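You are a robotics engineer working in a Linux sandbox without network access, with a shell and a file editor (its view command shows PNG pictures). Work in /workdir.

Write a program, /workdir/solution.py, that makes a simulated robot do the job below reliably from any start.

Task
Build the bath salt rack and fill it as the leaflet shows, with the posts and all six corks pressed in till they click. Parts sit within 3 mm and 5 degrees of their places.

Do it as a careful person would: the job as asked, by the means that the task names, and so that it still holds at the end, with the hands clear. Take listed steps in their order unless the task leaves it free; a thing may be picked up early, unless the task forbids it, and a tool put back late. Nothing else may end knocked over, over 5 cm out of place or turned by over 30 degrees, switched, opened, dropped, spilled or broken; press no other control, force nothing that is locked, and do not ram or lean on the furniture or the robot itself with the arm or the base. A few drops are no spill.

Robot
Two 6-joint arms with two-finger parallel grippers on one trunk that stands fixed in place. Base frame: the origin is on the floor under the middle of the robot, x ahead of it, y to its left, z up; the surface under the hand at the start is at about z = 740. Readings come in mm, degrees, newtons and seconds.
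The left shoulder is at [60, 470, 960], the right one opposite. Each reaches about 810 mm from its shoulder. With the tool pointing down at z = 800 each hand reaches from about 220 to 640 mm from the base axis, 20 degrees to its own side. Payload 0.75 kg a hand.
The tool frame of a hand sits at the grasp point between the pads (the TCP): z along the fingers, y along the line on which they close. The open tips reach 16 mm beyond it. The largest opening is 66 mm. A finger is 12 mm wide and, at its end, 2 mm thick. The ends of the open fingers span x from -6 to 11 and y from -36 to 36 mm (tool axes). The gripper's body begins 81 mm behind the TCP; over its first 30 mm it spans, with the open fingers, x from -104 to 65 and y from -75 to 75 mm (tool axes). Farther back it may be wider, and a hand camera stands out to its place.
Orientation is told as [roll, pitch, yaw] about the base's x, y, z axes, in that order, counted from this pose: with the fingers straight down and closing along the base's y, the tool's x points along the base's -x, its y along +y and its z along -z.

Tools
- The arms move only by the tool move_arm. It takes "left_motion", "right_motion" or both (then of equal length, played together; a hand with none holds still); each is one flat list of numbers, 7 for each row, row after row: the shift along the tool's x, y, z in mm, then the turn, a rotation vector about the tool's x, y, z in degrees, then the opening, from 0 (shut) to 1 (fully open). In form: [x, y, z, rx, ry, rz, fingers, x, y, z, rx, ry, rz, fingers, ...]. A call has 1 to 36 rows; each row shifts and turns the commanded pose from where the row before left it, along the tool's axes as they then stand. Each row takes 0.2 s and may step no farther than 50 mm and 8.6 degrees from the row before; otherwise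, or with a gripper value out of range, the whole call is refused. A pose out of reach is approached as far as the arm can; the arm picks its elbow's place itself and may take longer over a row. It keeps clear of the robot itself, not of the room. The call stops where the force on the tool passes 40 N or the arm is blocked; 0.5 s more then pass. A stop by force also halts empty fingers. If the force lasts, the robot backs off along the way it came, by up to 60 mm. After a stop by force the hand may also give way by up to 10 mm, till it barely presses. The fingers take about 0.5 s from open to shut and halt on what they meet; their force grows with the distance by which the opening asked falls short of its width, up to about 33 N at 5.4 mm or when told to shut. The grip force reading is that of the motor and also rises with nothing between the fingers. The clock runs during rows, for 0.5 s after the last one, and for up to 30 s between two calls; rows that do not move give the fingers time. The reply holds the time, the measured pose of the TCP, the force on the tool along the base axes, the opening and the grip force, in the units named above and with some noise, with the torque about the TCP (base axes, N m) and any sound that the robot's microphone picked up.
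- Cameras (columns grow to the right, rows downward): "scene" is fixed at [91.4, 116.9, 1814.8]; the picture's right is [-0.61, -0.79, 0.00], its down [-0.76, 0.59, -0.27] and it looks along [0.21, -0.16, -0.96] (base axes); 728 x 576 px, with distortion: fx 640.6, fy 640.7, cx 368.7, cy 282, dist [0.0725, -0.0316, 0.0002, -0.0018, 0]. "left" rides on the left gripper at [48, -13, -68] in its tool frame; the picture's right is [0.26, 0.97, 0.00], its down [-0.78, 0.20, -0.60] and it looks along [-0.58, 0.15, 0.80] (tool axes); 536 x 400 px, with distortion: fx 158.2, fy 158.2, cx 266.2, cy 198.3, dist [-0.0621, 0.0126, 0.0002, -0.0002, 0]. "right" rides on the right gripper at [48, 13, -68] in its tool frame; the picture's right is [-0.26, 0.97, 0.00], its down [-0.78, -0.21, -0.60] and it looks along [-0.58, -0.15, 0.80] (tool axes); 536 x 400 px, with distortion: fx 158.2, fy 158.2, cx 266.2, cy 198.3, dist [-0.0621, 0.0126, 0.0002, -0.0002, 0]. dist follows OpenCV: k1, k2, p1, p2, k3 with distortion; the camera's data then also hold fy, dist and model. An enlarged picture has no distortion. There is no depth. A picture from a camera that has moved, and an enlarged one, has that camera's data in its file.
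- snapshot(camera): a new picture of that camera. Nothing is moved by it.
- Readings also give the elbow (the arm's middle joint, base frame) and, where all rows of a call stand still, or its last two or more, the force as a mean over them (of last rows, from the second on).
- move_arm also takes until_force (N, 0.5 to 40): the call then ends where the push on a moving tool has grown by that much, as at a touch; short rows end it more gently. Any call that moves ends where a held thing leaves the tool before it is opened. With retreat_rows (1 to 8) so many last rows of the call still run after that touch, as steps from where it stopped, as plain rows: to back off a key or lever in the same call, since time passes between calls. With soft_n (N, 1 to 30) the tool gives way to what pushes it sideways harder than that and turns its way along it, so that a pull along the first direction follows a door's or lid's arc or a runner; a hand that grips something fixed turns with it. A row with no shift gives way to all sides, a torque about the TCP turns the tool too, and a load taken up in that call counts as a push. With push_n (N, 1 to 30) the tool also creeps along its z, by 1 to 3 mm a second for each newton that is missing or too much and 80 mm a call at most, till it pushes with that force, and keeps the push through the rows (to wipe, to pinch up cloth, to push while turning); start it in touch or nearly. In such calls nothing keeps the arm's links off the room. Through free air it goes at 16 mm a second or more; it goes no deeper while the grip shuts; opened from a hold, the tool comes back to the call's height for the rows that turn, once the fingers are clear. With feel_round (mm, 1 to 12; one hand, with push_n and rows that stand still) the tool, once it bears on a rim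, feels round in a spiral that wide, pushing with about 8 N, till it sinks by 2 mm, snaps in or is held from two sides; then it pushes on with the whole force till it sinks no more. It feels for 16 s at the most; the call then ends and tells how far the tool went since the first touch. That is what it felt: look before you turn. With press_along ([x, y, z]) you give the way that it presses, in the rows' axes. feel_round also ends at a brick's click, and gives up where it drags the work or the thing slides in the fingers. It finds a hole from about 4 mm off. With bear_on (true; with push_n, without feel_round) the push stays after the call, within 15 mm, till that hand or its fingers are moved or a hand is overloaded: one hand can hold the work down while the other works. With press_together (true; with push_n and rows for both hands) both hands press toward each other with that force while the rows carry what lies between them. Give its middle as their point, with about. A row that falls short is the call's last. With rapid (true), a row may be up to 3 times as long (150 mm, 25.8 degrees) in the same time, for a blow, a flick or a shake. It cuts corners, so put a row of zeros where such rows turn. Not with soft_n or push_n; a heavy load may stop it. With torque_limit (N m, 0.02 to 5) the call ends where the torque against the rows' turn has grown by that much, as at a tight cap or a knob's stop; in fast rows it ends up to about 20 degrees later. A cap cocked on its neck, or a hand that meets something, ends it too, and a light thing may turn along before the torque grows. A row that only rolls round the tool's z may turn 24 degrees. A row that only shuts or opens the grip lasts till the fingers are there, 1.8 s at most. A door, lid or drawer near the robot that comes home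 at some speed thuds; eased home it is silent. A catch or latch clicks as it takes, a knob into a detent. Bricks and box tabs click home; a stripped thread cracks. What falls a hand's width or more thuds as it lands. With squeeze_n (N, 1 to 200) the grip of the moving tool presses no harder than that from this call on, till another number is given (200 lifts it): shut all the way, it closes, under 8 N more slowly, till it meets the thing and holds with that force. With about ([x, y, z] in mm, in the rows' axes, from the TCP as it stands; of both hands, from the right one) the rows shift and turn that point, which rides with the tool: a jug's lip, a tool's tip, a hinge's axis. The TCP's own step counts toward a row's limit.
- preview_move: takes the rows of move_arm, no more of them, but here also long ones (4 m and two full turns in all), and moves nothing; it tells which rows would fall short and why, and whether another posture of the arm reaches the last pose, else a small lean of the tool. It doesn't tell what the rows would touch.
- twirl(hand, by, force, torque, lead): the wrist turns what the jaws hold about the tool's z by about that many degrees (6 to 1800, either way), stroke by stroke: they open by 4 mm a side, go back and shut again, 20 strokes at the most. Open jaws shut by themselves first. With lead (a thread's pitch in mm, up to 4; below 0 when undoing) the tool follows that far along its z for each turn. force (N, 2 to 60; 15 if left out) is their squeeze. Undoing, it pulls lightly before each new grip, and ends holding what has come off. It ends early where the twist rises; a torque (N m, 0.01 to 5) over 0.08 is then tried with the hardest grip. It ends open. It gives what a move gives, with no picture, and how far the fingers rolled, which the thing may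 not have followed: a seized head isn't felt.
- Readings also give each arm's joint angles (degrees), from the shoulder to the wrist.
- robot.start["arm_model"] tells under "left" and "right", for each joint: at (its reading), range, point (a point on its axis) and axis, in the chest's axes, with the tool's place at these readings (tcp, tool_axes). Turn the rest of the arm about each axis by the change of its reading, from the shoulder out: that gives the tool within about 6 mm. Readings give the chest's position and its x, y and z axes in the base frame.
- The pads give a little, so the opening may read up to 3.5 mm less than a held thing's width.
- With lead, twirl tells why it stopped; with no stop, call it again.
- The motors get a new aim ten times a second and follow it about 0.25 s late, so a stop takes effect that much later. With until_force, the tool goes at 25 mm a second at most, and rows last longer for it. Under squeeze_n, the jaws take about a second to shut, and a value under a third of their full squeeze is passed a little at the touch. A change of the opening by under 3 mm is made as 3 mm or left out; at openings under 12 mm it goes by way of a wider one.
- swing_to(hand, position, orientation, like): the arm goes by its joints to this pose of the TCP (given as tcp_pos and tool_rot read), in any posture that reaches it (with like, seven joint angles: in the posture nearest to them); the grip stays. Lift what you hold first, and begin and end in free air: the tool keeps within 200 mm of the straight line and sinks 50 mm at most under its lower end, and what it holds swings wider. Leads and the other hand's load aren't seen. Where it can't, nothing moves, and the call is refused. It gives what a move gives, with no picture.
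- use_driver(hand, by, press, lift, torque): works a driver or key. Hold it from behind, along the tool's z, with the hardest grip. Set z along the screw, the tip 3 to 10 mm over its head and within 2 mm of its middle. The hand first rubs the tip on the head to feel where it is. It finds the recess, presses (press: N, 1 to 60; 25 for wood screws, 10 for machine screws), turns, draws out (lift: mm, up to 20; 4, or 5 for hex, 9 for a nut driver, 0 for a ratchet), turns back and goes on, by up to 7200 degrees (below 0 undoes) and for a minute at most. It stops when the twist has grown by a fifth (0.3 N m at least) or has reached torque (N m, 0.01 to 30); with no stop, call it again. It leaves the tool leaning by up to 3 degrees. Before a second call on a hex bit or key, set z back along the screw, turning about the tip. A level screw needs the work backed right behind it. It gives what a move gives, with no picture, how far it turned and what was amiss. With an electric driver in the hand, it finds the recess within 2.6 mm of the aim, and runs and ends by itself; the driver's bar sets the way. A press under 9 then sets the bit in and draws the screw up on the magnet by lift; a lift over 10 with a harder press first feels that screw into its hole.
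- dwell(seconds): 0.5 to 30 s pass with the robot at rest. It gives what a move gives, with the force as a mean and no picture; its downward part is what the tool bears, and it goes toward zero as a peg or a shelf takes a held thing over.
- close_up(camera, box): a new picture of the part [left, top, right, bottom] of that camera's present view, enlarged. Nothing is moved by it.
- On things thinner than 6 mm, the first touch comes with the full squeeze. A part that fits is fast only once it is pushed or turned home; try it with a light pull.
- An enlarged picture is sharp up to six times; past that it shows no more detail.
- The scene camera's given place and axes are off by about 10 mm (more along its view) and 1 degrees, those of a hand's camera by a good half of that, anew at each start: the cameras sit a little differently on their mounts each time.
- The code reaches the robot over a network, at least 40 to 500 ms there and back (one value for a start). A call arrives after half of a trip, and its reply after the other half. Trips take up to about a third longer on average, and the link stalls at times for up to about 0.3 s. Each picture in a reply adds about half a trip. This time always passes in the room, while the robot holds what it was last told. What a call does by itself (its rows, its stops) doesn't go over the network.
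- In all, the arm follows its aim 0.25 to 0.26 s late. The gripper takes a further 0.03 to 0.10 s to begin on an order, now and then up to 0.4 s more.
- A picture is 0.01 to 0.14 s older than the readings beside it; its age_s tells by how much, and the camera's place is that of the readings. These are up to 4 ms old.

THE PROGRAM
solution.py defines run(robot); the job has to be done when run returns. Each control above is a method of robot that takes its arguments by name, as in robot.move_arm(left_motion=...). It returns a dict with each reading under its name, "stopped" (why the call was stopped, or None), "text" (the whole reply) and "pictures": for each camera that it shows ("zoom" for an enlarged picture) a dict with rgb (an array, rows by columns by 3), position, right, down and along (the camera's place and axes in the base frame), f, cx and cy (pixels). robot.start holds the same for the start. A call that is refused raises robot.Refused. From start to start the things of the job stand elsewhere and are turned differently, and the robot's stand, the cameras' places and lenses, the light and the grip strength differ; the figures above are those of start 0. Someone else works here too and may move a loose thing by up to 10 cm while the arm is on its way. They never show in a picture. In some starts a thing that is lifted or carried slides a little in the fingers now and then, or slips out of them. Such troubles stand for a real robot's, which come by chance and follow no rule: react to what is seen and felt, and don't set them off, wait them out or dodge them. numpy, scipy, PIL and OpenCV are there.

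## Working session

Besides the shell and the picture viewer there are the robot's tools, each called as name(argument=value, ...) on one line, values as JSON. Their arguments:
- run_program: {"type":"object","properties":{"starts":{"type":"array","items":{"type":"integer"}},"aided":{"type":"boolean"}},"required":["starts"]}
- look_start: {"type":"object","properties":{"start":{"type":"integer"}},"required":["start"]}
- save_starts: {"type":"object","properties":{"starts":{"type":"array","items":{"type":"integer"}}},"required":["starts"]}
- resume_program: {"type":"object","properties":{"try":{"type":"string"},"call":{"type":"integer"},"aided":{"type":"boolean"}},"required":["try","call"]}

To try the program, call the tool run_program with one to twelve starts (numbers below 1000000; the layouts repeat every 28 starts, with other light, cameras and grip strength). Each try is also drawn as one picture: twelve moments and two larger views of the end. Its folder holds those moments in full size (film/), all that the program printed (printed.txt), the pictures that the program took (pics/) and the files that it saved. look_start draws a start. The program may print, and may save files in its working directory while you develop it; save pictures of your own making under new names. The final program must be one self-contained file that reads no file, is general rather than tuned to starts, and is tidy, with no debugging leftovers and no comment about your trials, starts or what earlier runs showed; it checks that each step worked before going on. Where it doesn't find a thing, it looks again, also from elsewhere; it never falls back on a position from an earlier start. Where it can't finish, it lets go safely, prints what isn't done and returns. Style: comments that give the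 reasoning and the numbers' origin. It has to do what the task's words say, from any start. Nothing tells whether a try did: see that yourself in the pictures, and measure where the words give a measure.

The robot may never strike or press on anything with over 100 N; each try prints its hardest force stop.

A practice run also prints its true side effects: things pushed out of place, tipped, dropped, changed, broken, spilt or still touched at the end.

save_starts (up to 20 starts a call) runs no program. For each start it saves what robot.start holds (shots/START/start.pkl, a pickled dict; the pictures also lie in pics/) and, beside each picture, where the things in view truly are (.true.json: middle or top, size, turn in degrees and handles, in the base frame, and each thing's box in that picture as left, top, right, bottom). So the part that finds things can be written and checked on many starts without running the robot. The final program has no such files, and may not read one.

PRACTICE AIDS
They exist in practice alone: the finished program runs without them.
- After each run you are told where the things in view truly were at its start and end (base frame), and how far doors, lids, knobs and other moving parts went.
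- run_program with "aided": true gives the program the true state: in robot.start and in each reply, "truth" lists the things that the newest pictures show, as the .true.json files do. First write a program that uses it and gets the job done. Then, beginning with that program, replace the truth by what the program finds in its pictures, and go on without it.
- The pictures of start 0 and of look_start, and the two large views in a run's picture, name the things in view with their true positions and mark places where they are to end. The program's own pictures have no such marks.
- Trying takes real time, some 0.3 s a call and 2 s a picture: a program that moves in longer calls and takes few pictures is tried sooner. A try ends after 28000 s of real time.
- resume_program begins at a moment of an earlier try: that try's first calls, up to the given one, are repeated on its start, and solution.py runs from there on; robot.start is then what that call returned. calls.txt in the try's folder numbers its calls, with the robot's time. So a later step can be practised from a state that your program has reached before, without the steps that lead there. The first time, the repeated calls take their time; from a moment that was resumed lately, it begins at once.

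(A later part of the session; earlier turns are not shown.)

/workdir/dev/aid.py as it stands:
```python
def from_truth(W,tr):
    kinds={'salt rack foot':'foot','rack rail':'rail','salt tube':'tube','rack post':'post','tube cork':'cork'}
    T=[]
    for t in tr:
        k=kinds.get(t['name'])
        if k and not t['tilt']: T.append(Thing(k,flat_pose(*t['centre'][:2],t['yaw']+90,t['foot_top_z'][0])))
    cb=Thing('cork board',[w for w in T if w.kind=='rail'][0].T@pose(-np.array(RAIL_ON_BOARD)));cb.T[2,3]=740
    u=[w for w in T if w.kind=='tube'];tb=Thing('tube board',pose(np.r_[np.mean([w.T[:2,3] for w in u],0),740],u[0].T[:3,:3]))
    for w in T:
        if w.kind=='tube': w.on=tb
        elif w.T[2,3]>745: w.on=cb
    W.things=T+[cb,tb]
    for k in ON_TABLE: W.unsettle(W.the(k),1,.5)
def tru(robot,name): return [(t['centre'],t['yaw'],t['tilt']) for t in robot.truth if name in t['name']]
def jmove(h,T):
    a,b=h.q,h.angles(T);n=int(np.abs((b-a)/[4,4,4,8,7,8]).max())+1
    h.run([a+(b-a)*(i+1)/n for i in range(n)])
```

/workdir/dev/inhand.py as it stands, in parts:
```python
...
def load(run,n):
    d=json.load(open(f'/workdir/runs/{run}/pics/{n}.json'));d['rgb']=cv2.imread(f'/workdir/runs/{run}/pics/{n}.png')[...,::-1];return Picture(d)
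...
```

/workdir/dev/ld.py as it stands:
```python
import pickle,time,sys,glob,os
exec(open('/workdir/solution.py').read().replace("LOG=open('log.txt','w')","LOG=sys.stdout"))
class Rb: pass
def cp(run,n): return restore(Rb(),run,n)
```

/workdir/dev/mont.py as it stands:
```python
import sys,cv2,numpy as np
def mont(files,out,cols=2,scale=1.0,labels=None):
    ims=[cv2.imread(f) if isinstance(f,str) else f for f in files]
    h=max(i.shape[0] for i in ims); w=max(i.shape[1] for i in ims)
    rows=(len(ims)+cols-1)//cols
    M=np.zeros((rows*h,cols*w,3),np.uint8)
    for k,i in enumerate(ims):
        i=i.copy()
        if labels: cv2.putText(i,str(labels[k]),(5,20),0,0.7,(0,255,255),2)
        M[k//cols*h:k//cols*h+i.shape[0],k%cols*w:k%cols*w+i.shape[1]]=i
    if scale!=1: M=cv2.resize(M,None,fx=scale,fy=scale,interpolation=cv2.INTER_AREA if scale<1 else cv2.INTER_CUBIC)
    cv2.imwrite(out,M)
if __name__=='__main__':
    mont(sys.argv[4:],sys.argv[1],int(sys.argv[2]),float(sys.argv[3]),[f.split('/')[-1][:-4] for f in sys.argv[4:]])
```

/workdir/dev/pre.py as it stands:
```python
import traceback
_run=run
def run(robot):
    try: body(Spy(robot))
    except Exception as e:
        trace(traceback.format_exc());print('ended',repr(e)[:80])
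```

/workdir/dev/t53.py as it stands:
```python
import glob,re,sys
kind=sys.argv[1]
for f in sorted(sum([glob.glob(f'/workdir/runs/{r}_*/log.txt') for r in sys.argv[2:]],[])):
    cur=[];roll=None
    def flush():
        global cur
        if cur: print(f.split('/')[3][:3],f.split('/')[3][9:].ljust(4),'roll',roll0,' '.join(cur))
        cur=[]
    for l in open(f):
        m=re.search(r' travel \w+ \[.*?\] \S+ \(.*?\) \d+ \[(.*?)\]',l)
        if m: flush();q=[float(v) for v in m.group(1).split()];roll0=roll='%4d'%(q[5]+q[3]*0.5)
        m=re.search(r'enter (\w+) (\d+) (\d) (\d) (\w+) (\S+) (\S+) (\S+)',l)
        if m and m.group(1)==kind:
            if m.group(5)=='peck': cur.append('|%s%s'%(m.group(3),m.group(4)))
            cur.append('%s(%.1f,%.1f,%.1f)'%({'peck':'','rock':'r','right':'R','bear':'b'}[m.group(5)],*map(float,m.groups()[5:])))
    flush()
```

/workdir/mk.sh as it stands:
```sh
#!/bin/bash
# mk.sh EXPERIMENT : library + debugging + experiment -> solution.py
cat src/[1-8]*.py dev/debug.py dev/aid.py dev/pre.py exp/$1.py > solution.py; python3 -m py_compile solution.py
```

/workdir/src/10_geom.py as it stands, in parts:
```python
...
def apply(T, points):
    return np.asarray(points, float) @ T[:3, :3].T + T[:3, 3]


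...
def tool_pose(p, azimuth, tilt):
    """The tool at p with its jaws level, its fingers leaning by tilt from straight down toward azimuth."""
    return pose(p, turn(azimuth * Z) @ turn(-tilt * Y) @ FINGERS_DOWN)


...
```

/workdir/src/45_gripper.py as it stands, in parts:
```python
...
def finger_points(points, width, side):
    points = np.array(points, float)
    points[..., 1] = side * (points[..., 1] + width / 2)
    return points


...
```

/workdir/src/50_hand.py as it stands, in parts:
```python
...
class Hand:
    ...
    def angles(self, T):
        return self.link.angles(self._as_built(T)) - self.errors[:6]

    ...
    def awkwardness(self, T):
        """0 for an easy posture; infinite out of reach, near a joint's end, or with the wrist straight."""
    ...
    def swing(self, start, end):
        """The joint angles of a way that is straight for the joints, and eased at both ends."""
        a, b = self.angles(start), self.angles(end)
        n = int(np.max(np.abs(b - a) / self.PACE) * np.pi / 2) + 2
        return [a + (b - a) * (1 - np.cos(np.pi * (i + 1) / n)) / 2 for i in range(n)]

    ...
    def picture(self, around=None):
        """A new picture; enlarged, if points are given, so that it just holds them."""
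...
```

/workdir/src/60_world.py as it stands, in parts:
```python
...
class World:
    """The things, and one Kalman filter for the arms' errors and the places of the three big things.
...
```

```bash
cd /workdir && python3 dev/t53.py cork 037 | cut -c1-210 | awk 'NF>6' | head -40; sed -n 1,64p src/65_survey.py; sed -n 83,110p src/65_survey.py; python3 dev/mont.py /tmp/m.png 4 0.6 runs/043_start{198,192,199,206}/pics/$(echo 0{15,16,17,18,19,20,21})_none.png 2>/dev/null; for s in 198 192 199 206; do ls runs/043_start$s/pics | grep png | sed -n 4,22p | tr '\n' ' '; echo; done
```

```text
037 142  roll  -38 |00 (-0.2,0.4,-4.6) R(-2.6,1.4,-9.3)
037 142  roll  105 |00 (0.5,-0.3,-6.4) R(-1.7,-1.6,-10.0)
037 142  roll    2 |00 (-0.4,-1.5,-5.1) R(-2.5,-0.9,-10.3)
037 142  roll  -47 |00 (0.0,-0.4,-5.1) R(-1.5,-0.1,-9.3)
037 142  roll  -49 |00 (1.9,1.1,-5.1) R(-1.8,1.2,-8.9)
037 142  roll   66 |00 (0.7,-0.0,-2.1) r(-0.4,-0.4,-2.2) R(-0.6,-0.9,-4.5) |01 (2.5,-0.1,-2.3) r(-1.4,1.7,-4.2) R(-3.4,2.4,-9.4)
037 143  roll   -4 |00 (0.5,0.9,-7.5) R(-1.1,0.6,-10.6)
037 143  roll  -17 |00 (0.3,0.1,-5.8) R(-2.7,1.2,-10.4)
037 143  roll  -42 |00 (2.7,-1.9,0.8) r(-0.1,-1.4,-4.2) R(-2.5,0.1,-9.2)
037 143  roll  -45 |00 (0.0,0.1,-6.5) R(-1.4,0.7,-10.8)
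037 143  roll   11 |00 (0.6,-1.1,-5.2) R(-2.5,1.2,-9.0)
037 143  roll -107 |00 (-0.8,-1.0,-6.6) R(-2.6,-0.4,-9.2)
037 145  roll   -3 |00 (1.1,1.1,-6.4) R(-0.4,1.6,-11.3)
037 145  roll    0 |00 (-0.8,-0.3,-7.0) R(-2.0,1.1,-10.8)
037 145  roll  -48 |00 (-1.6,-0.9,-8.0) R(-2.1,-0.8,-11.0)
037 145  roll  -24 |00 (-0.6,-0.7,-6.7) R(-2.8,-0.9,-11.2)
037 145  roll  -76 |00 (-0.3,-0.2,-5.3) R(-3.8,0.8,-10.3)
037 145  roll  -33 |00 (1.0,-0.4,-4.7) R(-2.0,-0.8,-9.6)
037 148  roll  -48 |00 (0.8,0.2,-7.3) R(-0.2,-0.9,-9.3)
037 148  roll   -3 |00 (-0.5,-1.1,-7.0) R(-0.9,-2.2,-9.3)
037 148  roll  -75 |00 (0.5,-1.6,-5.8) R(-0.6,-2.1,-8.1)
037 148  roll  -51 |00 (1.8,-0.4,-4.5) R(1.5,-1.2,-7.3)
037 148  roll  -55 |00 (2.8,-1.5,1.1) r(-1.9,-1.3,-3.6) R(-4.0,-0.1,-9.2)
037 148  roll  -92 |00 (-0.0,-1.9,-7.7) R(-1.6,-2.5,-10.0)
037 150  roll    2 |00 (-1.1,0.2,-7.3) R(-1.9,0.8,-10.2)
037 150  roll  -51 |00 (0.2,-1.1,-7.5) R(-0.6,-1.8,-10.0)
037 150  roll  -50 |00 (-1.4,0.0,-7.3) R(-2.2,-0.7,-10.4)
037 150  roll  -28 |00 (-0.0,0.8,-5.9) R(-2.3,-0.6,-9.3)
037 150  roll  -37 |00 (-0.9,0.4,-5.7) R(-3.4,0.4,-10.5)
037 150  roll  -35 |00 (0.5,-0.5,-6.8) R(-0.3,-0.3,-9.2)
037 152  roll    9 |00 (-0.4,-1.6,-8.0) R(-1.3,-1.6,-8.9)
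037 152  roll   -4 |00 (1.4,-0.3,-7.5) R(1.0,-1.6,-9.8)
037 152  roll  -49 |00 (-0.5,0.3,-7.5) R(-1.6,-1.1,-10.0)
037 152  roll  -46 |00 (-0.5,-0.6,-6.4) R(-1.2,-1.0,-8.9)
037 152  roll  -56 |00 (1.4,-1.5,-7.0) R(-0.0,-1.5,-10.8)
037 152  roll   -2 |00 (0.7,-0.4,-6.7) R(0.0,-0.4,-9.8)
037 155  roll    0 |00 (3.0,0.1,1.1) r(-3.7,-14.3,-7.0) R(-4.6,-17.9,-9.4) |01 (2.6,-0.3,1.4) r(0.0,4.2,1.7) |02 (3.3,-0.8,1.4) r(-2.9,-14.4,-5.5) R(-4.6,-17.2,-9.2) |10 (0.5,1.2,-7.3) R(-2.2,2.8,-9.6)
037 155  roll    4 |00 (2.8,1.2,2.5) r(-1.3,-3.8,-1.6) |01 (-1.0,-0.2,-7.0) R(-1.6,-0.3,-8.8)
037 155  roll   23 |00 (4.4,2.1,-0.1) r(-0.2,-1.2,-3.4) R(-1.4,-0.5,-9.0)
037 155  roll   -4 |00 (-0.1,-0.5,-6.8) R(-0.7,-1.2,-9.0)
# ----------------------------------------------------------------------------------------------
# Finding things.
# ----------------------------------------------------------------------------------------------
def around(thing, margin):
    """The corners of a box round a thing, for framing it."""
    points = apply(thing.T, thing.shape.fixed[:, 0])
    return lattice(np.c_[points.min(axis=0) - margin, points.max(axis=0) + margin], 1e3)


def stock_of(board):
    """What a board holds in places of its own.  Each is checked before it is taken."""
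    if board.kind == 'tube board':
        return [Thing('tube', board.T @ pose((x, y, PLATE)), board) for x, y in TUBE_HOLES]
    if board.kind == 'cork board':
        return ([Thing('post', board.T @ pose((x, y, CORK_STRIP_TOP - POST_LOW)), board) for x, y in POST_HOLES]
                + [Thing('rail', board.T @ pose(RAIL_ON_BOARD), board)])
    return []


class Scout:
    # Points to look at, within the arms' reach: for a board (mirrored for the right one) and for the foot.
    LOOKOUTS = {'tube board': [(420, 280), (480, 160), (380, 380), (520, 300)],
                'cork board': [(420, -280), (480, -160), (380, -380), (520, -300)],
                'foot': [(440, -60), (440, 60), (380, -120), (380, 120), (500, -120), (500, 120)]}
    # Views for loose corks: a point on the cork board, and the tool's azimuth and tilt.
    CORK_VIEWS = [((-50, 20), 0, 15), ((-30, 110), 40, 20), ((70, 0), 0, 0), ((-40, -150), -20, 10),
                  ((-40, 260), 40, 15), ((60, 200), 40, 10), ((-60, 380), 50, 25), ((-20, -300), -20, 10),
                  ((170, 0), 0, 10), ((170, -150), 0, 10)]

    def __init__(self, world):
        self.world = world
        self.wood = np.array([0.2, 0.35, 5.2])  # the boards' tint and log brightness, till they have been seen

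    def park(self, hand):
        """Takes a hand out of the other's way, in front of its own shoulder.  A load stays upright."""
        T = tool_pose((260, hand.sign * 500, 1040), 0, 0)
        if hand.held:
            R = turn(-heading(hand.T[:, 2] - 0.2 * hand.T[:, 0]) * Z) @ hand.T[:3, :3]
            T = pose(T[:3, 3] + (60 + hand.link.hand * R[0, 2]) * X, R)
        if norm(difference(T, hand.T)[:3]) > 40:
            self.world.travel(hand, T)

    def make_way(self, hand):
        self.park(self.world.hands[hand is self.world.left])

    def face(self, hand, point, distance, azimuth=0, tilt=10):
        """Takes an empty hand's camera to that distance from a point, which it then sees beside the fingers.

        They leave the view free from 16 degrees behind the tool's axis to 28 degrees ahead of it.
        """
        options = []
        for a in azimuth + np.arange(-40, 41, 20):
            for t in range(0, 55, 5):
                eye = point - distance * tool_pose(point, a, t + 6)[:3, 2]
                T = tool_pose(eye, a, t) @ pose(-hand.mount[:3, 3])
                options.append((hand.awkwardness(T) + abs(a - azimuth) / 40 + abs(t - tilt) / 15, T))
        for cost, T in sorted(options, key=lambda option: option[0]):
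            if cost < np.inf and not hand.held and self.world.clearance(hand, T, FULL_OPENING) > 25:
                self.make_way(hand)
                hand.opening = FULL_OPENING
                self.world.travel(hand, T)
                return True
        return False

        for x, y in self.LOOKOUTS[kind]:
            hand, side = world.left if y > 0 else world.right, np.sign(y) * (kind != 'foot')
            if not self.face(hand, np.array([x, y, TABLE_Z]), 450, 0, 15):
                continue
            picture = hand.picture()
            others = [thing for thing in world.things if thing.kind in ON_TABLE and thing is not base]
            score, T = spot_slab(picture, kind, range(-40, 41, 4) if side else range(-90, 90, 4), others, side)
            trace('spot', kind, float(score), T[:2, 3], heading(T[:, 0]))
            if score < 0.35:
                continue
            world.spotted(hand, base, T @ pose(R=turn(180 * Z * (T[:3, 0] @ base.T[:3, 0] < 0))))
            if world.locate(hand, [picture], base, 0.45) and self.face(hand, base.middle, 330):
                picture = hand.picture(around(base, 15))
                if world.locate(hand, [picture], base, 0.55) and (side or self._turn_label(picture, base)):
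                    return picture
        raise Trouble(f'the {kind} is not to be found')

    def compare_arms(self):
        """Lets both hands see the foot, which ties what the one has measured to the other's."""
        foot = self.world.the('foot')
        for hand in self.world.hands:
            if self.face(hand, foot.middle, 330, -30 * hand.sign):
                if not self.world.locate(hand, [hand.picture(around(foot, 40))], foot):
                    raise Lost(foot)

    def _turn_label(self, picture, foot):
        """Turns the bare foot's frame round if its white label lies at +x.  Its wood is 0.7 more tinted."""
        if self.world.family(foot) != [foot]:
004_left.png 005_zoom.png 008_left.png 009_zoom.png 011_left.png 012_zoom.png 013_right.png 014_zoom.png 019_left.png 021_zoom.png 024_zoom.png 028_right.png 030_zoom.png 033_right.png 035_zoom.png 040_zoom.png 044_zoom.png 047_right.png 049_zoom.png 
004_left.png 005_zoom.png 006_right.png 007_zoom.png 011_left.png 014_zoom.png 018_right.png 020_zoom.png 023_right.png 025_zoom.png 030_zoom.png 034_zoom.png 037_right.png 039_zoom.png 042_zoom.png 045_right.png 047_zoom.png 050_zoom.png 053_right.png 
004_left.png 005_zoom.png 006_right.png 007_zoom.png 011_left.png 013_zoom.png 017_right.png 020_zoom.png 022_right.png 025_zoom.png 030_zoom.png 035_zoom.png 037_right.png 040_zoom.png 042_zoom.png 045_right.png 047_zoom.png 054_zoom.png 060_zoom.png 
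004_left.png 005_zoom.png 006_right.png 007_zoom.png 011_left.png 014_zoom.png 018_right.png 020_zoom.png 023_right.png 025_zoom.png 030_zoom.png 035_zoom.png 037_right.png 040_zoom.png 042_zoom.png 045_right.png 047_zoom.png 050_zoom.png 053_zoom.png 
```

```bash
cd /workdir && cat > exp/cal5.py <<'EOF'
def run(robot):
    import pickle
    w=World(robot);out={}
    for k,(x,y,z,az,tilt) in enumerate([(300,300,1120,0,15),(320,300,1080,0,-10),(320,300,1060,0,-25),(340,280,1060,-45,-15),(360,280,1060,-80,-5)]):
        for hand in w.hands:
            T=tool_pose((x,hand.sign*y,z),az*hand.sign,tilt)
            if k==0 or hand.side=='left': print(k,hand.side,np.round(hand.angles(T)),hand.awkwardness(T))
            hand.run(hand.swing(hand.T,T))
            tips=np.concatenate([finger_points([(0,0,24),(16,14,-20),(-18,0,-25)],hand.width,side) for side in (1,-1)])
            ps=[hand.picture(),hand.picture(apply(hand.T,tips))]
            out[hand.side,k]=[dict(rgb=p.rgb.astype(np.uint8),f=p.focal[0],fy=p.focal[1],cx=p.centre[0],cy=p.centre[1],dist=p.dist,position=hand.given_mount[:3,3],right=hand.given_mount[:3,0],down=hand.given_mount[:3,1],along=hand.given_mount[:3,2]) for p in ps]
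            out[hand.side,'w']=hand.width
    pickle.dump(out,open('cal.pkl','wb'))
EOF
./mk.sh cal5; sed -i 's/if k==0 or hand.side==.left.: print/if 0: print/' exp/cal5.py; python3 - <<'EOF'
import pickle
exec(open('/workdir/dev/ld.py').read())
rb=Rb();rb.start=pickle.load(open('/workdir/shots/0/start.pkl','rb'))
w=World(rb)
for k,(x,y,z,az,tilt) in enumerate([(300,300,1120,0,15),(320,300,1080,0,-10),(320,300,1060,0,-25),(340,280,1060,-45,-15),(360,280,1060,-80,-5)]):
    hand=w.left;T=tool_pose((x,hand.sign*y,z),az*hand.sign,tilt);print(np.round(hand.angles(T)),hand.awkwardness(T),apply(T,hand.body).min(axis=0).round(),apply(T,hand.body).max(axis=0).round())
print(hand.link.limits.T)
EOF
./mk.sh cal5
```

```text
[-42. -19. 100.  10.  88. -41.] 0.0 [ 210.  225. 1162.] [ 381.  375. 1350.]
[-30.  -4.  91.  -5. 101. -31.] 0.0 [ 264.  225. 1141.] [ 452.  375. 1312.]
[-26.   5.  88. -11. 110. -28.] 0.0 [ 285.  225. 1089.] [ 484.  375. 1282.]
[-36.   6.  84.   3. 105.  10.] 0.0 [ 281.  159. 1111.] [ 461.  339. 1290.]
[-34.   1.  89.   4.  94.  46.] 0.0 [ 282.  157. 1125.] [ 442.  341. 1292.]
[[-175. -104.    2. -175. -105. -175.]
 [ 175.   70.  178.  175.  126.  175.]]
```

run_program(starts=[198,176,109,120,199,206,150,155,142,171,184,190], aided=true)

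```text
start 198: the program ran to its end; ended at 31 s after 30 calls; force stops 0; side effects: none; picture: runs/050_start198/film.png
truly, at the start (base frame, mm): salt rack foot middle [366.0, -118.0, 750.0], turned -91.0 degrees; rack rail middle [437.0, -405.0, 764.0], turned -90.0 degrees; salt tube middle [399.0, 169.0, 802.0], turned -92.0 degrees; salt tube middle [306.0, 93.0, 802.0], turned -92.0 degrees; salt tube middle [312.0, 253.0, 802.0], turned -92.0 degrees; salt tube middle [396.0, 89.0, 802.0], turned -92.0 degrees; salt tube middle [309.0, 173.0, 802.0], turned -92.0 degrees; salt tube middle [402.0, 249.0, 802.0], turned -92.0 degrees; rack post middle [300.0, -495.0, 792.0], turned -90.0 degrees; rack post middle [360.0, -495.0, 792.0], turned -90.0 degrees; tube cork middle [290.0, -255.0, 752.0], turned 39.0 degrees; tube cork middle [257.0, -342.0, 752.0], turned 125.0 degrees; tube cork middle [300.0, -425.0, 762.0], turned -90.0 degrees; tube cork middle [360.0, -305.0, 762.0], turned -90.0 degrees; tube cork middle [404.0, -355.0, 760.0], turned -92.0 degrees; tube cork middle [259.0, -471.0, 752.0], turned -40.0 degrees
truly, at the end (base frame, mm): salt rack foot middle [366.0, -118.0, 750.0], turned -91.0 degrees; rack rail middle [437.0, -405.0, 764.0], turned -90.0 degrees; salt tube middle [399.0, 169.0, 802.0], turned -92.0 degrees; salt tube middle [306.0, 93.0, 802.0], turned -92.0 degrees; salt tube middle [312.0, 253.0, 802.0], turned -92.0 degrees; salt tube middle [396.0, 89.0, 802.0], turned -92.0 degrees; salt tube middle [309.0, 173.0, 802.0], turned -92.0 degrees; salt tube middle [402.0, 249.0, 802.0], turned -92.0 degrees; rack post middle [300.0, -495.0, 792.0], turned -90.0 degrees; rack post middle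 [360.0, -495.0, 792.0], turned -90.0 degrees; tube cork middle [290.0, -255.0, 752.0], turned 39.0 degrees; tube cork middle [257.0, -342.0, 752.0], turned 125.0 degrees; tube cork middle [300.0, -425.0, 762.0], turned -90.0 degrees; tube cork middle [360.0, -305.0, 762.0], turned -90.0 degrees; tube cork middle [404.0, -355.0, 760.0], turned -92.0 degrees; tube cork middle [259.0, -471.0, 752.0], turned -40.0 degrees

start 176: the program ran to its end; ended at 31 s after 30 calls; force stops 0; side effects: none; picture: runs/050_start176/film.png
truly, at the start (base frame, mm): salt rack foot middle [549.0, -40.0, 750.0], turned -88.0 degrees; rack rail middle [587.0, -355.0, 764.0], turned -90.0 degrees; salt tube middle [558.0, 246.0, 802.0], turned -89.0 degrees; salt tube middle [470.0, 164.0, 802.0], turned -89.0 degrees; salt tube middle [466.0, 324.0, 802.0], turned -89.0 degrees; salt tube middle [560.0, 166.0, 802.0], turned -89.0 degrees; salt tube middle [468.0, 244.0, 802.0], turned -89.0 degrees; salt tube middle [556.0, 326.0, 802.0], turned -89.0 degrees; rack post middle [450.0, -445.0, 792.0], turned -90.0 degrees; rack post middle [510.0, -445.0, 792.0], turned -90.0 degrees; tube cork middle [409.0, -284.0, 752.0], turned -55.0 degrees; tube cork middle [407.0, -438.0, 752.0], turned -107.0 degrees; tube cork middle [414.0, -191.0, 752.0], turned -112.0 degrees; tube cork middle [510.0, -255.0, 762.0], turned -90.0 degrees; tube cork middle [636.0, -330.0, 752.0], turned 175.0 degrees; tube cork middle [554.0, -405.0, 760.0], turned 90.0 degrees
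truly, at the end (base frame, mm): salt rack foot middle [549.0, -40.0, 750.0], turned -88.0 degrees; rack rail middle [587.0, -355.0, 764.0], turned -90.0 degrees; salt tube middle [558.0, 246.0, 802.0], turned -89.0 degrees; salt tube middle [470.0, 164.0, 802.0], turned -89.0 degrees; salt tube middle [466.0, 324.0, 802.0], turned -89.0 degrees; salt tube middle [560.0, 166.0, 802.0], turned -89.0 degrees; salt tube middle [468.0, 244.0, 802.0], turned -89.0 degrees; salt tube middle [556.0, 326.0, 802.0], turned -89.0 degrees; rack post middle [450.0, -445.0, 792.0], turned -90.0 degrees; rack post middle [510.0, -445.0, 792.0], turned -90.0 degrees; tube cork middle [409.0, -284.0, 752.0], turned -55.0 degrees; tube cork middle [407.0, -438.0, 752.0], turned -107.0 degrees; tube cork middle [414.0, -191.0, 752.0], turned -112.0 degrees; tube cork middle [510.0, -255.0, 762.0], turned -90.0 degrees; tube cork middle [636.0, -330.0, 752.0], turned 175.0 degrees; tube cork middle [554.0, -405.0, 760.0], turned 90.0 degrees

start 109: the program ran to its end; ended at 33 s after 30 calls; force stops 0; side effects: none; picture: runs/050_start109/film.png
truly, at the start (base frame, mm): salt rack foot middle [544.0, -52.0, 750.0], turned -100.0 degrees; rack rail middle [587.0, -355.0, 764.0], turned -90.0 degrees; salt tube middle [553.0, 237.0, 802.0], turned -88.0 degrees; salt tube middle [467.0, 153.0, 802.0], turned -88.0 degrees; salt tube middle [460.0, 313.0, 802.0], turned -88.0 degrees; salt tube middle [557.0, 157.0, 802.0], turned -88.0 degrees; salt tube middle [463.0, 233.0, 802.0], turned -88.0 degrees; salt tube middle [550.0, 316.0, 802.0], turned -88.0 degrees; rack post middle [450.0, -445.0, 792.0], turned -90.0 degrees; rack post middle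 [510.0, -445.0, 792.0], turned -90.0 degrees; tube cork middle [450.0, -255.0, 762.0], turned -90.0 degrees; tube cork middle [410.0, -406.0, 752.0], turned 135.0 degrees; tube cork middle [510.0, -254.0, 762.0], turned -11.0 degrees; tube cork middle [423.0, -199.0, 752.0], turned -34.0 degrees; tube cork middle [404.0, -320.0, 752.0], turned -110.0 degrees; tube cork middle [510.0, -375.0, 762.0], turned -90.0 degrees
truly, at the end (base frame, mm): salt rack foot middle [544.0, -52.0, 750.0], turned -100.0 degrees; rack rail middle [587.0, -355.0, 764.0], turned -90.0 degrees; salt tube middle [553.0, 237.0, 802.0], turned -88.0 degrees; salt tube middle [467.0, 153.0, 802.0], turned -88.0 degrees; salt tube middle [460.0, 313.0, 802.0], turned -88.0 degrees; salt tube middle [557.0, 157.0, 802.0], turned -88.0 degrees; salt tube middle [463.0, 233.0, 802.0], turned -88.0 degrees; salt tube middle [550.0, 316.0, 802.0], turned -88.0 degrees; rack post middle [450.0, -445.0, 792.0], turned -90.0 degrees; rack post middle [510.0, -445.0, 792.0], turned -90.0 degrees; tube cork middle [450.0, -255.0, 762.0], turned -90.0 degrees; tube cork middle [410.0, -406.0, 752.0], turned 135.0 degrees; tube cork middle [510.0, -254.0, 762.0], turned -11.0 degrees; tube cork middle [423.0, -199.0, 752.0], turned -34.0 degrees; tube cork middle [404.0, -320.0, 752.0], turned -110.0 degrees; tube cork middle [510.0, -375.0, 762.0], turned -90.0 degrees

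start 120: the program ran to its end; ended at 39 s after 30 calls; force stops 0; side effects: none; picture: runs/050_start120/film.png
truly, at the start (base frame, mm): salt rack foot middle [549.0, -40.0, 750.0], turned -88.0 degrees; rack rail middle [587.0, -355.0, 764.0], turned -90.0 degrees; salt tube middle [558.0, 246.0, 802.0], turned -89.0 degrees; salt tube middle [470.0, 164.0, 802.0], turned -89.0 degrees; salt tube middle [466.0, 324.0, 802.0], turned -89.0 degrees; salt tube middle [560.0, 166.0, 802.0], turned -89.0 degrees; salt tube middle [468.0, 244.0, 802.0], turned -89.0 degrees; salt tube middle [556.0, 326.0, 802.0], turned -89.0 degrees; rack post middle [450.0, -445.0, 792.0], turned -90.0 degrees; rack post middle [510.0, -445.0, 792.0], turned -90.0 degrees; tube cork middle [409.0, -284.0, 752.0], turned -55.0 degrees; tube cork middle [407.0, -438.0, 752.0], turned -108.0 degrees; tube cork middle [414.0, -191.0, 752.0], turned -112.0 degrees; tube cork middle [510.0, -255.0, 762.0], turned -90.0 degrees; tube cork middle [636.0, -330.0, 752.0], turned 175.0 degrees; tube cork middle [554.0, -406.0, 760.0], turned 90.0 degrees
truly, at the end (base frame, mm): salt rack foot middle [549.0, -40.0, 750.0], turned -88.0 degrees; rack rail middle [587.0, -355.0, 764.0], turned -90.0 degrees; salt tube middle [558.0, 246.0, 802.0], turned -89.0 degrees; salt tube middle [470.0, 164.0, 802.0], turned -89.0 degrees; salt tube middle [466.0, 324.0, 802.0], turned -89.0 degrees; salt tube middle [560.0, 166.0, 802.0], turned -89.0 degrees; salt tube middle [468.0, 244.0, 802.0], turned -89.0 degrees; salt tube middle [556.0, 326.0, 802.0], turned -89.0 degrees; rack post middle [450.0, -445.0, 792.0], turned -90.0 degrees; rack post middle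 [510.0, -445.0, 792.0], turned -90.0 degrees; tube cork middle [409.0, -284.0, 752.0], turned -55.0 degrees; tube cork middle [407.0, -438.0, 752.0], turned -108.0 degrees; tube cork middle [414.0, -191.0, 752.0], turned -112.0 degrees; tube cork middle [510.0, -255.0, 762.0], turned -90.0 degrees; tube cork middle [636.0, -330.0, 752.0], turned 175.0 degrees; tube cork middle [554.0, -406.0, 760.0], turned 90.0 degrees

start 199: the program ran to its end; ended at 32 s after 30 calls; force stops 0; side effects: none; picture: runs/050_start199/film.png
truly, at the start (base frame, mm): salt rack foot middle [376.0, -10.0, 750.0], turned 89.0 degrees; rack rail middle [437.0, -305.0, 764.0], turned -90.0 degrees; salt tube middle [408.0, 277.0, 802.0], turned -87.0 degrees; salt tube middle [322.0, 192.0, 802.0], turned -87.0 degrees; salt tube middle [314.0, 352.0, 802.0], turned -87.0 degrees; salt tube middle [412.0, 197.0, 802.0], turned -87.0 degrees; salt tube middle [318.0, 272.0, 802.0], turned -87.0 degrees; salt tube middle [404.0, 357.0, 802.0], turned -87.0 degrees; rack post middle [300.0, -395.0, 792.0], turned -90.0 degrees; rack post middle [360.0, -395.0, 792.0], turned -90.0 degrees; tube cork middle [300.0, -205.0, 762.0], turned -90.0 degrees; tube cork middle [242.0, -327.0, 753.0], turned 88.0 degrees; tube cork middle [280.0, -145.0, 752.0], turned 37.0 degrees; tube cork middle [389.0, -253.0, 761.0], turned 1.0 degrees; tube cork middle [256.0, -232.0, 752.0], turned 66.0 degrees; tube cork middle [360.0, -325.0, 762.0], turned -90.0 degrees
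truly, at the end (base frame, mm): salt rack foot middle [376.0, -10.0, 750.0], turned 89.0 degrees; rack rail middle [437.0, -305.0, 764.0], turned -90.0 degrees; salt tube middle [408.0, 277.0, 802.0], turned -87.0 degrees; salt tube middle [322.0, 192.0, 802.0], turned -87.0 degrees; salt tube middle [314.0, 352.0, 802.0], turned -87.0 degrees; salt tube middle [412.0, 197.0, 802.0], turned -87.0 degrees; salt tube middle [318.0, 272.0, 802.0], turned -87.0 degrees; salt tube middle [404.0, 357.0, 802.0], turned -87.0 degrees; rack post middle [300.0, -395.0, 792.0], turned -90.0 degrees; rack post middle [360.0, -395.0, 792.0], turned -90.0 degrees; tube cork middle [300.0, -205.0, 762.0], turned -90.0 degrees; tube cork middle [242.0, -327.0, 753.0], turned 88.0 degrees; tube cork middle [280.0, -145.0, 752.0], turned 37.0 degrees; tube cork middle [389.0, -253.0, 761.0], turned 1.0 degrees; tube cork middle [256.0, -232.0, 752.0], turned 66.0 degrees; tube cork middle [360.0, -325.0, 762.0], turned -90.0 degrees

start 206: the program ran to its end; ended at 40 s after 30 calls; force stops 0; side effects: none; picture: runs/050_start206/film.png
truly, at the start (base frame, mm): salt rack foot middle [496.0, -62.0, 750.0], turned -91.0 degrees; rack rail middle [537.0, -355.0, 764.0], turned -90.0 degrees; salt tube middle [491.0, 217.0, 802.0], turned -90.0 degrees; salt tube middle [401.0, 137.0, 802.0], turned -90.0 degrees; salt tube middle [402.0, 297.0, 802.0], turned -90.0 degrees; salt tube middle [491.0, 137.0, 802.0], turned -90.0 degrees; salt tube middle [401.0, 217.0, 802.0], turned -90.0 degrees; salt tube middle [492.0, 297.0, 802.0], turned -90.0 degrees; rack post middle [400.0, -445.0, 792.0], turned -90.0 degrees; rack post middle [460.0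, -445.0, 792.0], turned -90.0 degrees; tube cork middle [360.0, -190.0, 753.0], turned 5.0 degrees; tube cork middle [356.0, -355.0, 752.0], turned -165.0 degrees; tube cork middle [429.0, -359.0, 761.0], turned -96.0 degrees; tube cork middle [586.0, -318.0, 752.0], turned 82.0 degrees; tube cork middle [410.0, -208.0, 752.0], turned 76.0 degrees; tube cork middle [489.0, -360.0, 761.0], turned -89.0 degrees
truly, at the end (base frame, mm): salt rack foot middle [496.0, -62.0, 750.0], turned -91.0 degrees; rack rail middle [537.0, -355.0, 764.0], turned -90.0 degrees; salt tube middle [491.0, 217.0, 802.0], turned -90.0 degrees; salt tube middle [401.0, 137.0, 802.0], turned -90.0 degrees; salt tube middle [402.0, 297.0, 802.0], turned -90.0 degrees; salt tube middle [491.0, 137.0, 802.0], turned -90.0 degrees; salt tube middle [401.0, 217.0, 802.0], turned -90.0 degrees; salt tube middle [492.0, 297.0, 802.0], turned -90.0 degrees; rack post middle [400.0, -445.0, 792.0], turned -90.0 degrees; rack post middle [460.0, -445.0, 792.0], turned -90.0 degrees; tube cork middle [360.0, -190.0, 753.0], turned 5.0 degrees; tube cork middle [356.0, -355.0, 752.0], turned -165.0 degrees; tube cork middle [429.0, -359.0, 761.0], turned -96.0 degrees; tube cork middle [586.0, -318.0, 752.0], turned 82.0 degrees; tube cork middle [410.0, -208.0, 752.0], turned 76.0 degrees; tube cork middle [489.0, -360.0, 761.0], turned -89.0 degrees

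start 150: the program ran to its end; ended at 31 s after 30 calls; force stops 0; side effects: none; picture: runs/050_start150/film.png
truly, at the start (base frame, mm): salt rack foot middle [496.0, -62.0, 750.0], turned -91.0 degrees; rack rail middle [537.0, -355.0, 764.0], turned -90.0 degrees; salt tube middle [491.0, 217.0, 802.0], turned -90.0 degrees; salt tube middle [401.0, 138.0, 802.0], turned -90.0 degrees; salt tube middle [402.0, 298.0, 802.0], turned -90.0 degrees; salt tube middle [491.0, 137.0, 802.0], turned -90.0 degrees; salt tube middle [401.0, 218.0, 802.0], turned -90.0 degrees; salt tube middle [492.0, 297.0, 802.0], turned -90.0 degrees; rack post middle [400.0, -445.0, 792.0], turned -90.0 degrees; rack post middle [460.0, -445.0, 792.0], turned -90.0 degrees; tube cork middle [360.0, -190.0, 753.0], turned 5.0 degrees; tube cork middle [356.0, -355.0, 752.0], turned -165.0 degrees; tube cork middle [429.0, -359.0, 761.0], turned -96.0 degrees; tube cork middle [586.0, -318.0, 752.0], turned 82.0 degrees; tube cork middle [410.0, -208.0, 752.0], turned 76.0 degrees; tube cork middle [489.0, -360.0, 761.0], turned -89.0 degrees
truly, at the end (base frame, mm): salt rack foot middle [496.0, -62.0, 750.0], turned -91.0 degrees; rack rail middle [537.0, -355.0, 764.0], turned -90.0 degrees; salt tube middle [491.0, 217.0, 802.0], turned -90.0 degrees; salt tube middle [401.0, 138.0, 802.0], turned -90.0 degrees; salt tube middle [402.0, 298.0, 802.0], turned -90.0 degrees; salt tube middle [491.0, 137.0, 802.0], turned -90.0 degrees; salt tube middle [401.0, 218.0, 802.0], turned -90.0 degrees; salt tube middle [492.0, 297.0, 802.0], turned -90.0 degrees; rack post middle [400.0, -445.0, 792.0], turned -90.0 degrees; rack post middle [460.0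, -445.0, 792.0], turned -90.0 degrees; tube cork middle [360.0, -190.0, 753.0], turned 5.0 degrees; tube cork middle [356.0, -355.0, 752.0], turned -165.0 degrees; tube cork middle [429.0, -359.0, 761.0], turned -96.0 degrees; tube cork middle [586.0, -318.0, 752.0], turned 82.0 degrees; tube cork middle [410.0, -208.0, 752.0], turned 76.0 degrees; tube cork middle [489.0, -360.0, 761.0], turned -89.0 degrees

start 155: the program ran to its end; ended at 31 s after 30 calls; force stops 0; side effects: none; picture: runs/050_start155/film.png
truly, at the start (base frame, mm): salt rack foot middle [442.0, 98.0, 750.0], turned 65.0 degrees; rack rail middle [537.0, -205.0, 764.0], turned -90.0 degrees; salt tube middle [498.0, 406.0, 802.0], turned -89.0 degrees; salt tube middle [409.0, 325.0, 802.0], turned -89.0 degrees; salt tube middle [407.0, 485.0, 802.0], turned -89.0 degrees; salt tube middle [499.0, 326.0, 802.0], turned -89.0 degrees; salt tube middle [408.0, 405.0, 802.0], turned -89.0 degrees; salt tube middle [497.0, 486.0, 802.0], turned -89.0 degrees; rack post middle [400.0, -295.0, 792.0], turned -90.0 degrees; rack post middle [460.0, -295.0, 792.0], turned -90.0 degrees; tube cork middle [400.0, -105.0, 762.0], turned -90.0 degrees; tube cork middle [358.0, -136.0, 752.0], turned -179.0 degrees; tube cork middle [400.0, -225.0, 762.0], turned -90.0 degrees; tube cork middle [358.0, -277.0, 752.0], turned -158.0 degrees; tube cork middle [356.0, -78.0, 752.0], turned -108.0 degrees; tube cork middle [460.0, -225.0, 762.0], turned -90.0 degrees
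truly, at the end (base frame, mm): salt rack foot middle [442.0, 98.0, 750.0], turned 65.0 degrees; rack rail middle [537.0, -205.0, 764.0], turned -90.0 degrees; salt tube middle [498.0, 406.0, 802.0], turned -89.0 degrees; salt tube middle [409.0, 325.0, 802.0], turned -89.0 degrees; salt tube middle [407.0, 485.0, 802.0], turned -89.0 degrees; salt tube middle [499.0, 326.0, 802.0], turned -89.0 degrees; salt tube middle [408.0, 405.0, 802.0], turned -89.0 degrees; salt tube middle [497.0, 486.0, 802.0], turned -89.0 degrees; rack post middle [400.0, -295.0, 792.0], turned -90.0 degrees; rack post middle [460.0, -295.0, 792.0], turned -90.0 degrees; tube cork middle [400.0, -105.0, 762.0], turned -90.0 degrees; tube cork middle [358.0, -136.0, 752.0], turned -179.0 degrees; tube cork middle [400.0, -225.0, 762.0], turned -90.0 degrees; tube cork middle [358.0, -277.0, 752.0], turned -158.0 degrees; tube cork middle [356.0, -78.0, 752.0], turned -108.0 degrees; tube cork middle [460.0, -225.0, 762.0], turned -90.0 degrees

start 142: the program ran to its end; ended at 31 s after 30 calls; force stops 0; side effects: none; picture: runs/050_start142/film.png
truly, at the start (base frame, mm): salt rack foot middle [366.0, -118.0, 750.0], turned -91.0 degrees; rack rail middle [437.0, -405.0, 764.0], turned -90.0 degrees; salt tube middle [399.0, 169.0, 802.0], turned -92.0 degrees; salt tube middle [306.0, 93.0, 802.0], turned -92.0 degrees; salt tube middle [312.0, 252.0, 802.0], turned -92.0 degrees; salt tube middle [396.0, 89.0, 802.0], turned -92.0 degrees; salt tube middle [309.0, 173.0, 802.0], turned -92.0 degrees; salt tube middle [402.0, 249.0, 802.0], turned -92.0 degrees; rack post middle [300.0, -495.0, 792.0], turned -90.0 degrees; rack post middle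 [360.0, -495.0, 792.0], turned -90.0 degrees; tube cork middle [290.0, -255.0, 752.0], turned 39.0 degrees; tube cork middle [257.0, -342.0, 752.0], turned 125.0 degrees; tube cork middle [300.0, -425.0, 762.0], turned -90.0 degrees; tube cork middle [360.0, -305.0, 762.0], turned -90.0 degrees; tube cork middle [403.0, -355.0, 760.0], turned -92.0 degrees; tube cork middle [259.0, -471.0, 752.0], turned -40.0 degrees
truly, at the end (base frame, mm): salt rack foot middle [366.0, -118.0, 750.0], turned -91.0 degrees; rack rail middle [437.0, -405.0, 764.0], turned -90.0 degrees; salt tube middle [399.0, 169.0, 802.0], turned -92.0 degrees; salt tube middle [306.0, 93.0, 802.0], turned -92.0 degrees; salt tube middle [312.0, 252.0, 802.0], turned -92.0 degrees; salt tube middle [396.0, 89.0, 802.0], turned -92.0 degrees; salt tube middle [309.0, 173.0, 802.0], turned -92.0 degrees; salt tube middle [402.0, 249.0, 802.0], turned -92.0 degrees; rack post middle [300.0, -495.0, 792.0], turned -90.0 degrees; rack post middle [360.0, -495.0, 792.0], turned -90.0 degrees; tube cork middle [290.0, -255.0, 752.0], turned 39.0 degrees; tube cork middle [257.0, -342.0, 752.0], turned 125.0 degrees; tube cork middle [300.0, -425.0, 762.0], turned -90.0 degrees; tube cork middle [360.0, -305.0, 762.0], turned -90.0 degrees; tube cork middle [403.0, -355.0, 760.0], turned -92.0 degrees; tube cork middle [259.0, -471.0, 752.0], turned -40.0 degrees

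start 171: the program ran to its end; ended at 33 s after 30 calls; force stops 0; side effects: none; picture: runs/050_start171/film.png
truly, at the start (base frame, mm): salt rack foot middle [376.0, -10.0, 750.0], turned 89.0 degrees; rack rail middle [437.0, -305.0, 764.0], turned -90.0 degrees; salt tube middle [408.0, 277.0, 802.0], turned -87.0 degrees; salt tube middle [322.0, 192.0, 802.0], turned -87.0 degrees; salt tube middle [314.0, 352.0, 802.0], turned -87.0 degrees; salt tube middle [412.0, 197.0, 802.0], turned -87.0 degrees; salt tube middle [318.0, 272.0, 802.0], turned -87.0 degrees; salt tube middle [404.0, 357.0, 802.0], turned -87.0 degrees; rack post middle [300.0, -395.0, 792.0], turned -90.0 degrees; rack post middle [360.0, -395.0, 792.0], turned -90.0 degrees; tube cork middle [300.0, -205.0, 762.0], turned -90.0 degrees; tube cork middle [242.0, -327.0, 753.0], turned 88.0 degrees; tube cork middle [280.0, -145.0, 752.0], turned 37.0 degrees; tube cork middle [389.0, -253.0, 761.0], turned 1.0 degrees; tube cork middle [256.0, -232.0, 752.0], turned 66.0 degrees; tube cork middle [360.0, -325.0, 762.0], turned -90.0 degrees
truly, at the end (base frame, mm): salt rack foot middle [376.0, -10.0, 750.0], turned 89.0 degrees; rack rail middle [437.0, -305.0, 764.0], turned -90.0 degrees; salt tube middle [408.0, 277.0, 802.0], turned -87.0 degrees; salt tube middle [322.0, 192.0, 802.0], turned -87.0 degrees; salt tube middle [314.0, 352.0, 802.0], turned -87.0 degrees; salt tube middle [412.0, 197.0, 802.0], turned -87.0 degrees; salt tube middle [318.0, 272.0, 802.0], turned -87.0 degrees; salt tube middle [404.0, 357.0, 802.0], turned -87.0 degrees; rack post middle [300.0, -395.0, 792.0], turned -90.0 degrees; rack post middle [360.0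, -395.0, 792.0], turned -90.0 degrees; tube cork middle [300.0, -205.0, 762.0], turned -90.0 degrees; tube cork middle [242.0, -327.0, 753.0], turned 88.0 degrees; tube cork middle [280.0, -145.0, 752.0], turned 37.0 degrees; tube cork middle [389.0, -253.0, 761.0], turned 1.0 degrees; tube cork middle [256.0, -232.0, 752.0], turned 66.0 degrees; tube cork middle [360.0, -325.0, 762.0], turned -90.0 degrees

start 184: the program ran to its end; ended at 32 s after 30 calls; force stops 0; side effects: none; picture: runs/050_start184/film.png
truly, at the start (base frame, mm): salt rack foot middle [449.0, -114.0, 750.0], turned 81.0 degrees; rack rail middle [537.0, -405.0, 764.0], turned -90.0 degrees; salt tube middle [515.0, 185.0, 802.0], turned -90.0 degrees; salt tube middle [425.0, 105.0, 802.0], turned -90.0 degrees; salt tube middle [425.0, 265.0, 802.0], turned -90.0 degrees; salt tube middle [515.0, 105.0, 802.0], turned -90.0 degrees; salt tube middle [425.0, 185.0, 802.0], turned -90.0 degrees; salt tube middle [515.0, 265.0, 802.0], turned -90.0 degrees; rack post middle [400.0, -495.0, 792.0], turned -90.0 degrees; rack post middle [460.0, -495.0, 792.0], turned -90.0 degrees; tube cork middle [400.0, -305.0, 762.0], turned -90.0 degrees; tube cork middle [358.0, -375.0, 752.0], turned -157.0 degrees; tube cork middle [400.0, -425.0, 762.0], turned -90.0 degrees; tube cork middle [460.0, -305.0, 762.0], turned -90.0 degrees; tube cork middle [460.0, -365.0, 762.0], turned -90.0 degrees; tube cork middle [354.0, -465.0, 752.0], turned -130.0 degrees
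truly, at the end (base frame, mm): salt rack foot middle [449.0, -114.0, 750.0], turned 81.0 degrees; rack rail middle [537.0, -405.0, 764.0], turned -90.0 degrees; salt tube middle [515.0, 185.0, 802.0], turned -90.0 degrees; salt tube middle [425.0, 105.0, 802.0], turned -90.0 degrees; salt tube middle [425.0, 265.0, 802.0], turned -90.0 degrees; salt tube middle [515.0, 105.0, 802.0], turned -90.0 degrees; salt tube middle [425.0, 185.0, 802.0], turned -90.0 degrees; salt tube middle [515.0, 265.0, 802.0], turned -90.0 degrees; rack post middle [400.0, -495.0, 792.0], turned -90.0 degrees; rack post middle [460.0, -495.0, 792.0], turned -90.0 degrees; tube cork middle [400.0, -305.0, 762.0], turned -90.0 degrees; tube cork middle [358.0, -375.0, 752.0], turned -157.0 degrees; tube cork middle [400.0, -425.0, 762.0], turned -90.0 degrees; tube cork middle [460.0, -305.0, 762.0], turned -90.0 degrees; tube cork middle [460.0, -365.0, 762.0], turned -90.0 degrees; tube cork middle [354.0, -465.0, 752.0], turned -130.0 degrees

start 190: the program ran to its end; ended at 46 s after 30 calls; force stops 0; side effects: none; picture: runs/050_start190/film.png
truly, at the start (base frame, mm): salt rack foot middle [492.0, -68.0, 750.0], turned -88.0 degrees; rack rail middle [537.0, -355.0, 764.0], turned -90.0 degrees; salt tube middle [504.0, 236.0, 802.0], turned -91.0 degrees; salt tube middle [413.0, 158.0, 802.0], turned -91.0 degrees; salt tube middle [416.0, 318.0, 802.0], turned -91.0 degrees; salt tube middle [503.0, 156.0, 802.0], turned -91.0 degrees; salt tube middle [414.0, 238.0, 802.0], turned -91.0 degrees; salt tube middle [506.0, 316.0, 802.0], turned -91.0 degrees; rack post middle [400.0, -445.0, 792.0], turned -90.0 degrees; rack post middle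 [460.0, -445.0, 792.0], turned -90.0 degrees; tube cork middle [407.0, -173.0, 752.0], turned -120.0 degrees; tube cork middle [400.0, -315.0, 762.0], turned -90.0 degrees; tube cork middle [460.0, -255.0, 762.0], turned 42.0 degrees; tube cork middle [354.0, -318.0, 752.0], turned -100.0 degrees; tube cork middle [460.0, -315.0, 762.0], turned -90.0 degrees; tube cork middle [357.0, -414.0, 752.0], turned 71.0 degrees
truly, at the end (base frame, mm): salt rack foot middle [492.0, -68.0, 750.0], turned -88.0 degrees; rack rail middle [537.0, -355.0, 764.0], turned -90.0 degrees; salt tube middle [504.0, 236.0, 802.0], turned -91.0 degrees; salt tube middle [413.0, 158.0, 802.0], turned -91.0 degrees; salt tube middle [416.0, 318.0, 802.0], turned -91.0 degrees; salt tube middle [503.0, 156.0, 802.0], turned -91.0 degrees; salt tube middle [414.0, 238.0, 802.0], turned -91.0 degrees; salt tube middle [506.0, 316.0, 802.0], turned -91.0 degrees; rack post middle [400.0, -445.0, 792.0], turned -90.0 degrees; rack post middle [460.0, -445.0, 792.0], turned -90.0 degrees; tube cork middle [407.0, -173.0, 752.0], turned -120.0 degrees; tube cork middle [400.0, -315.0, 762.0], turned -90.0 degrees; tube cork middle [460.0, -255.0, 762.0], turned 42.0 degrees; tube cork middle [354.0, -318.0, 752.0], turned -100.0 degrees; tube cork middle [460.0, -315.0, 762.0], turned -90.0 degrees; tube cork middle [357.0, -414.0, 752.0], turned 71.0 degrees
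```

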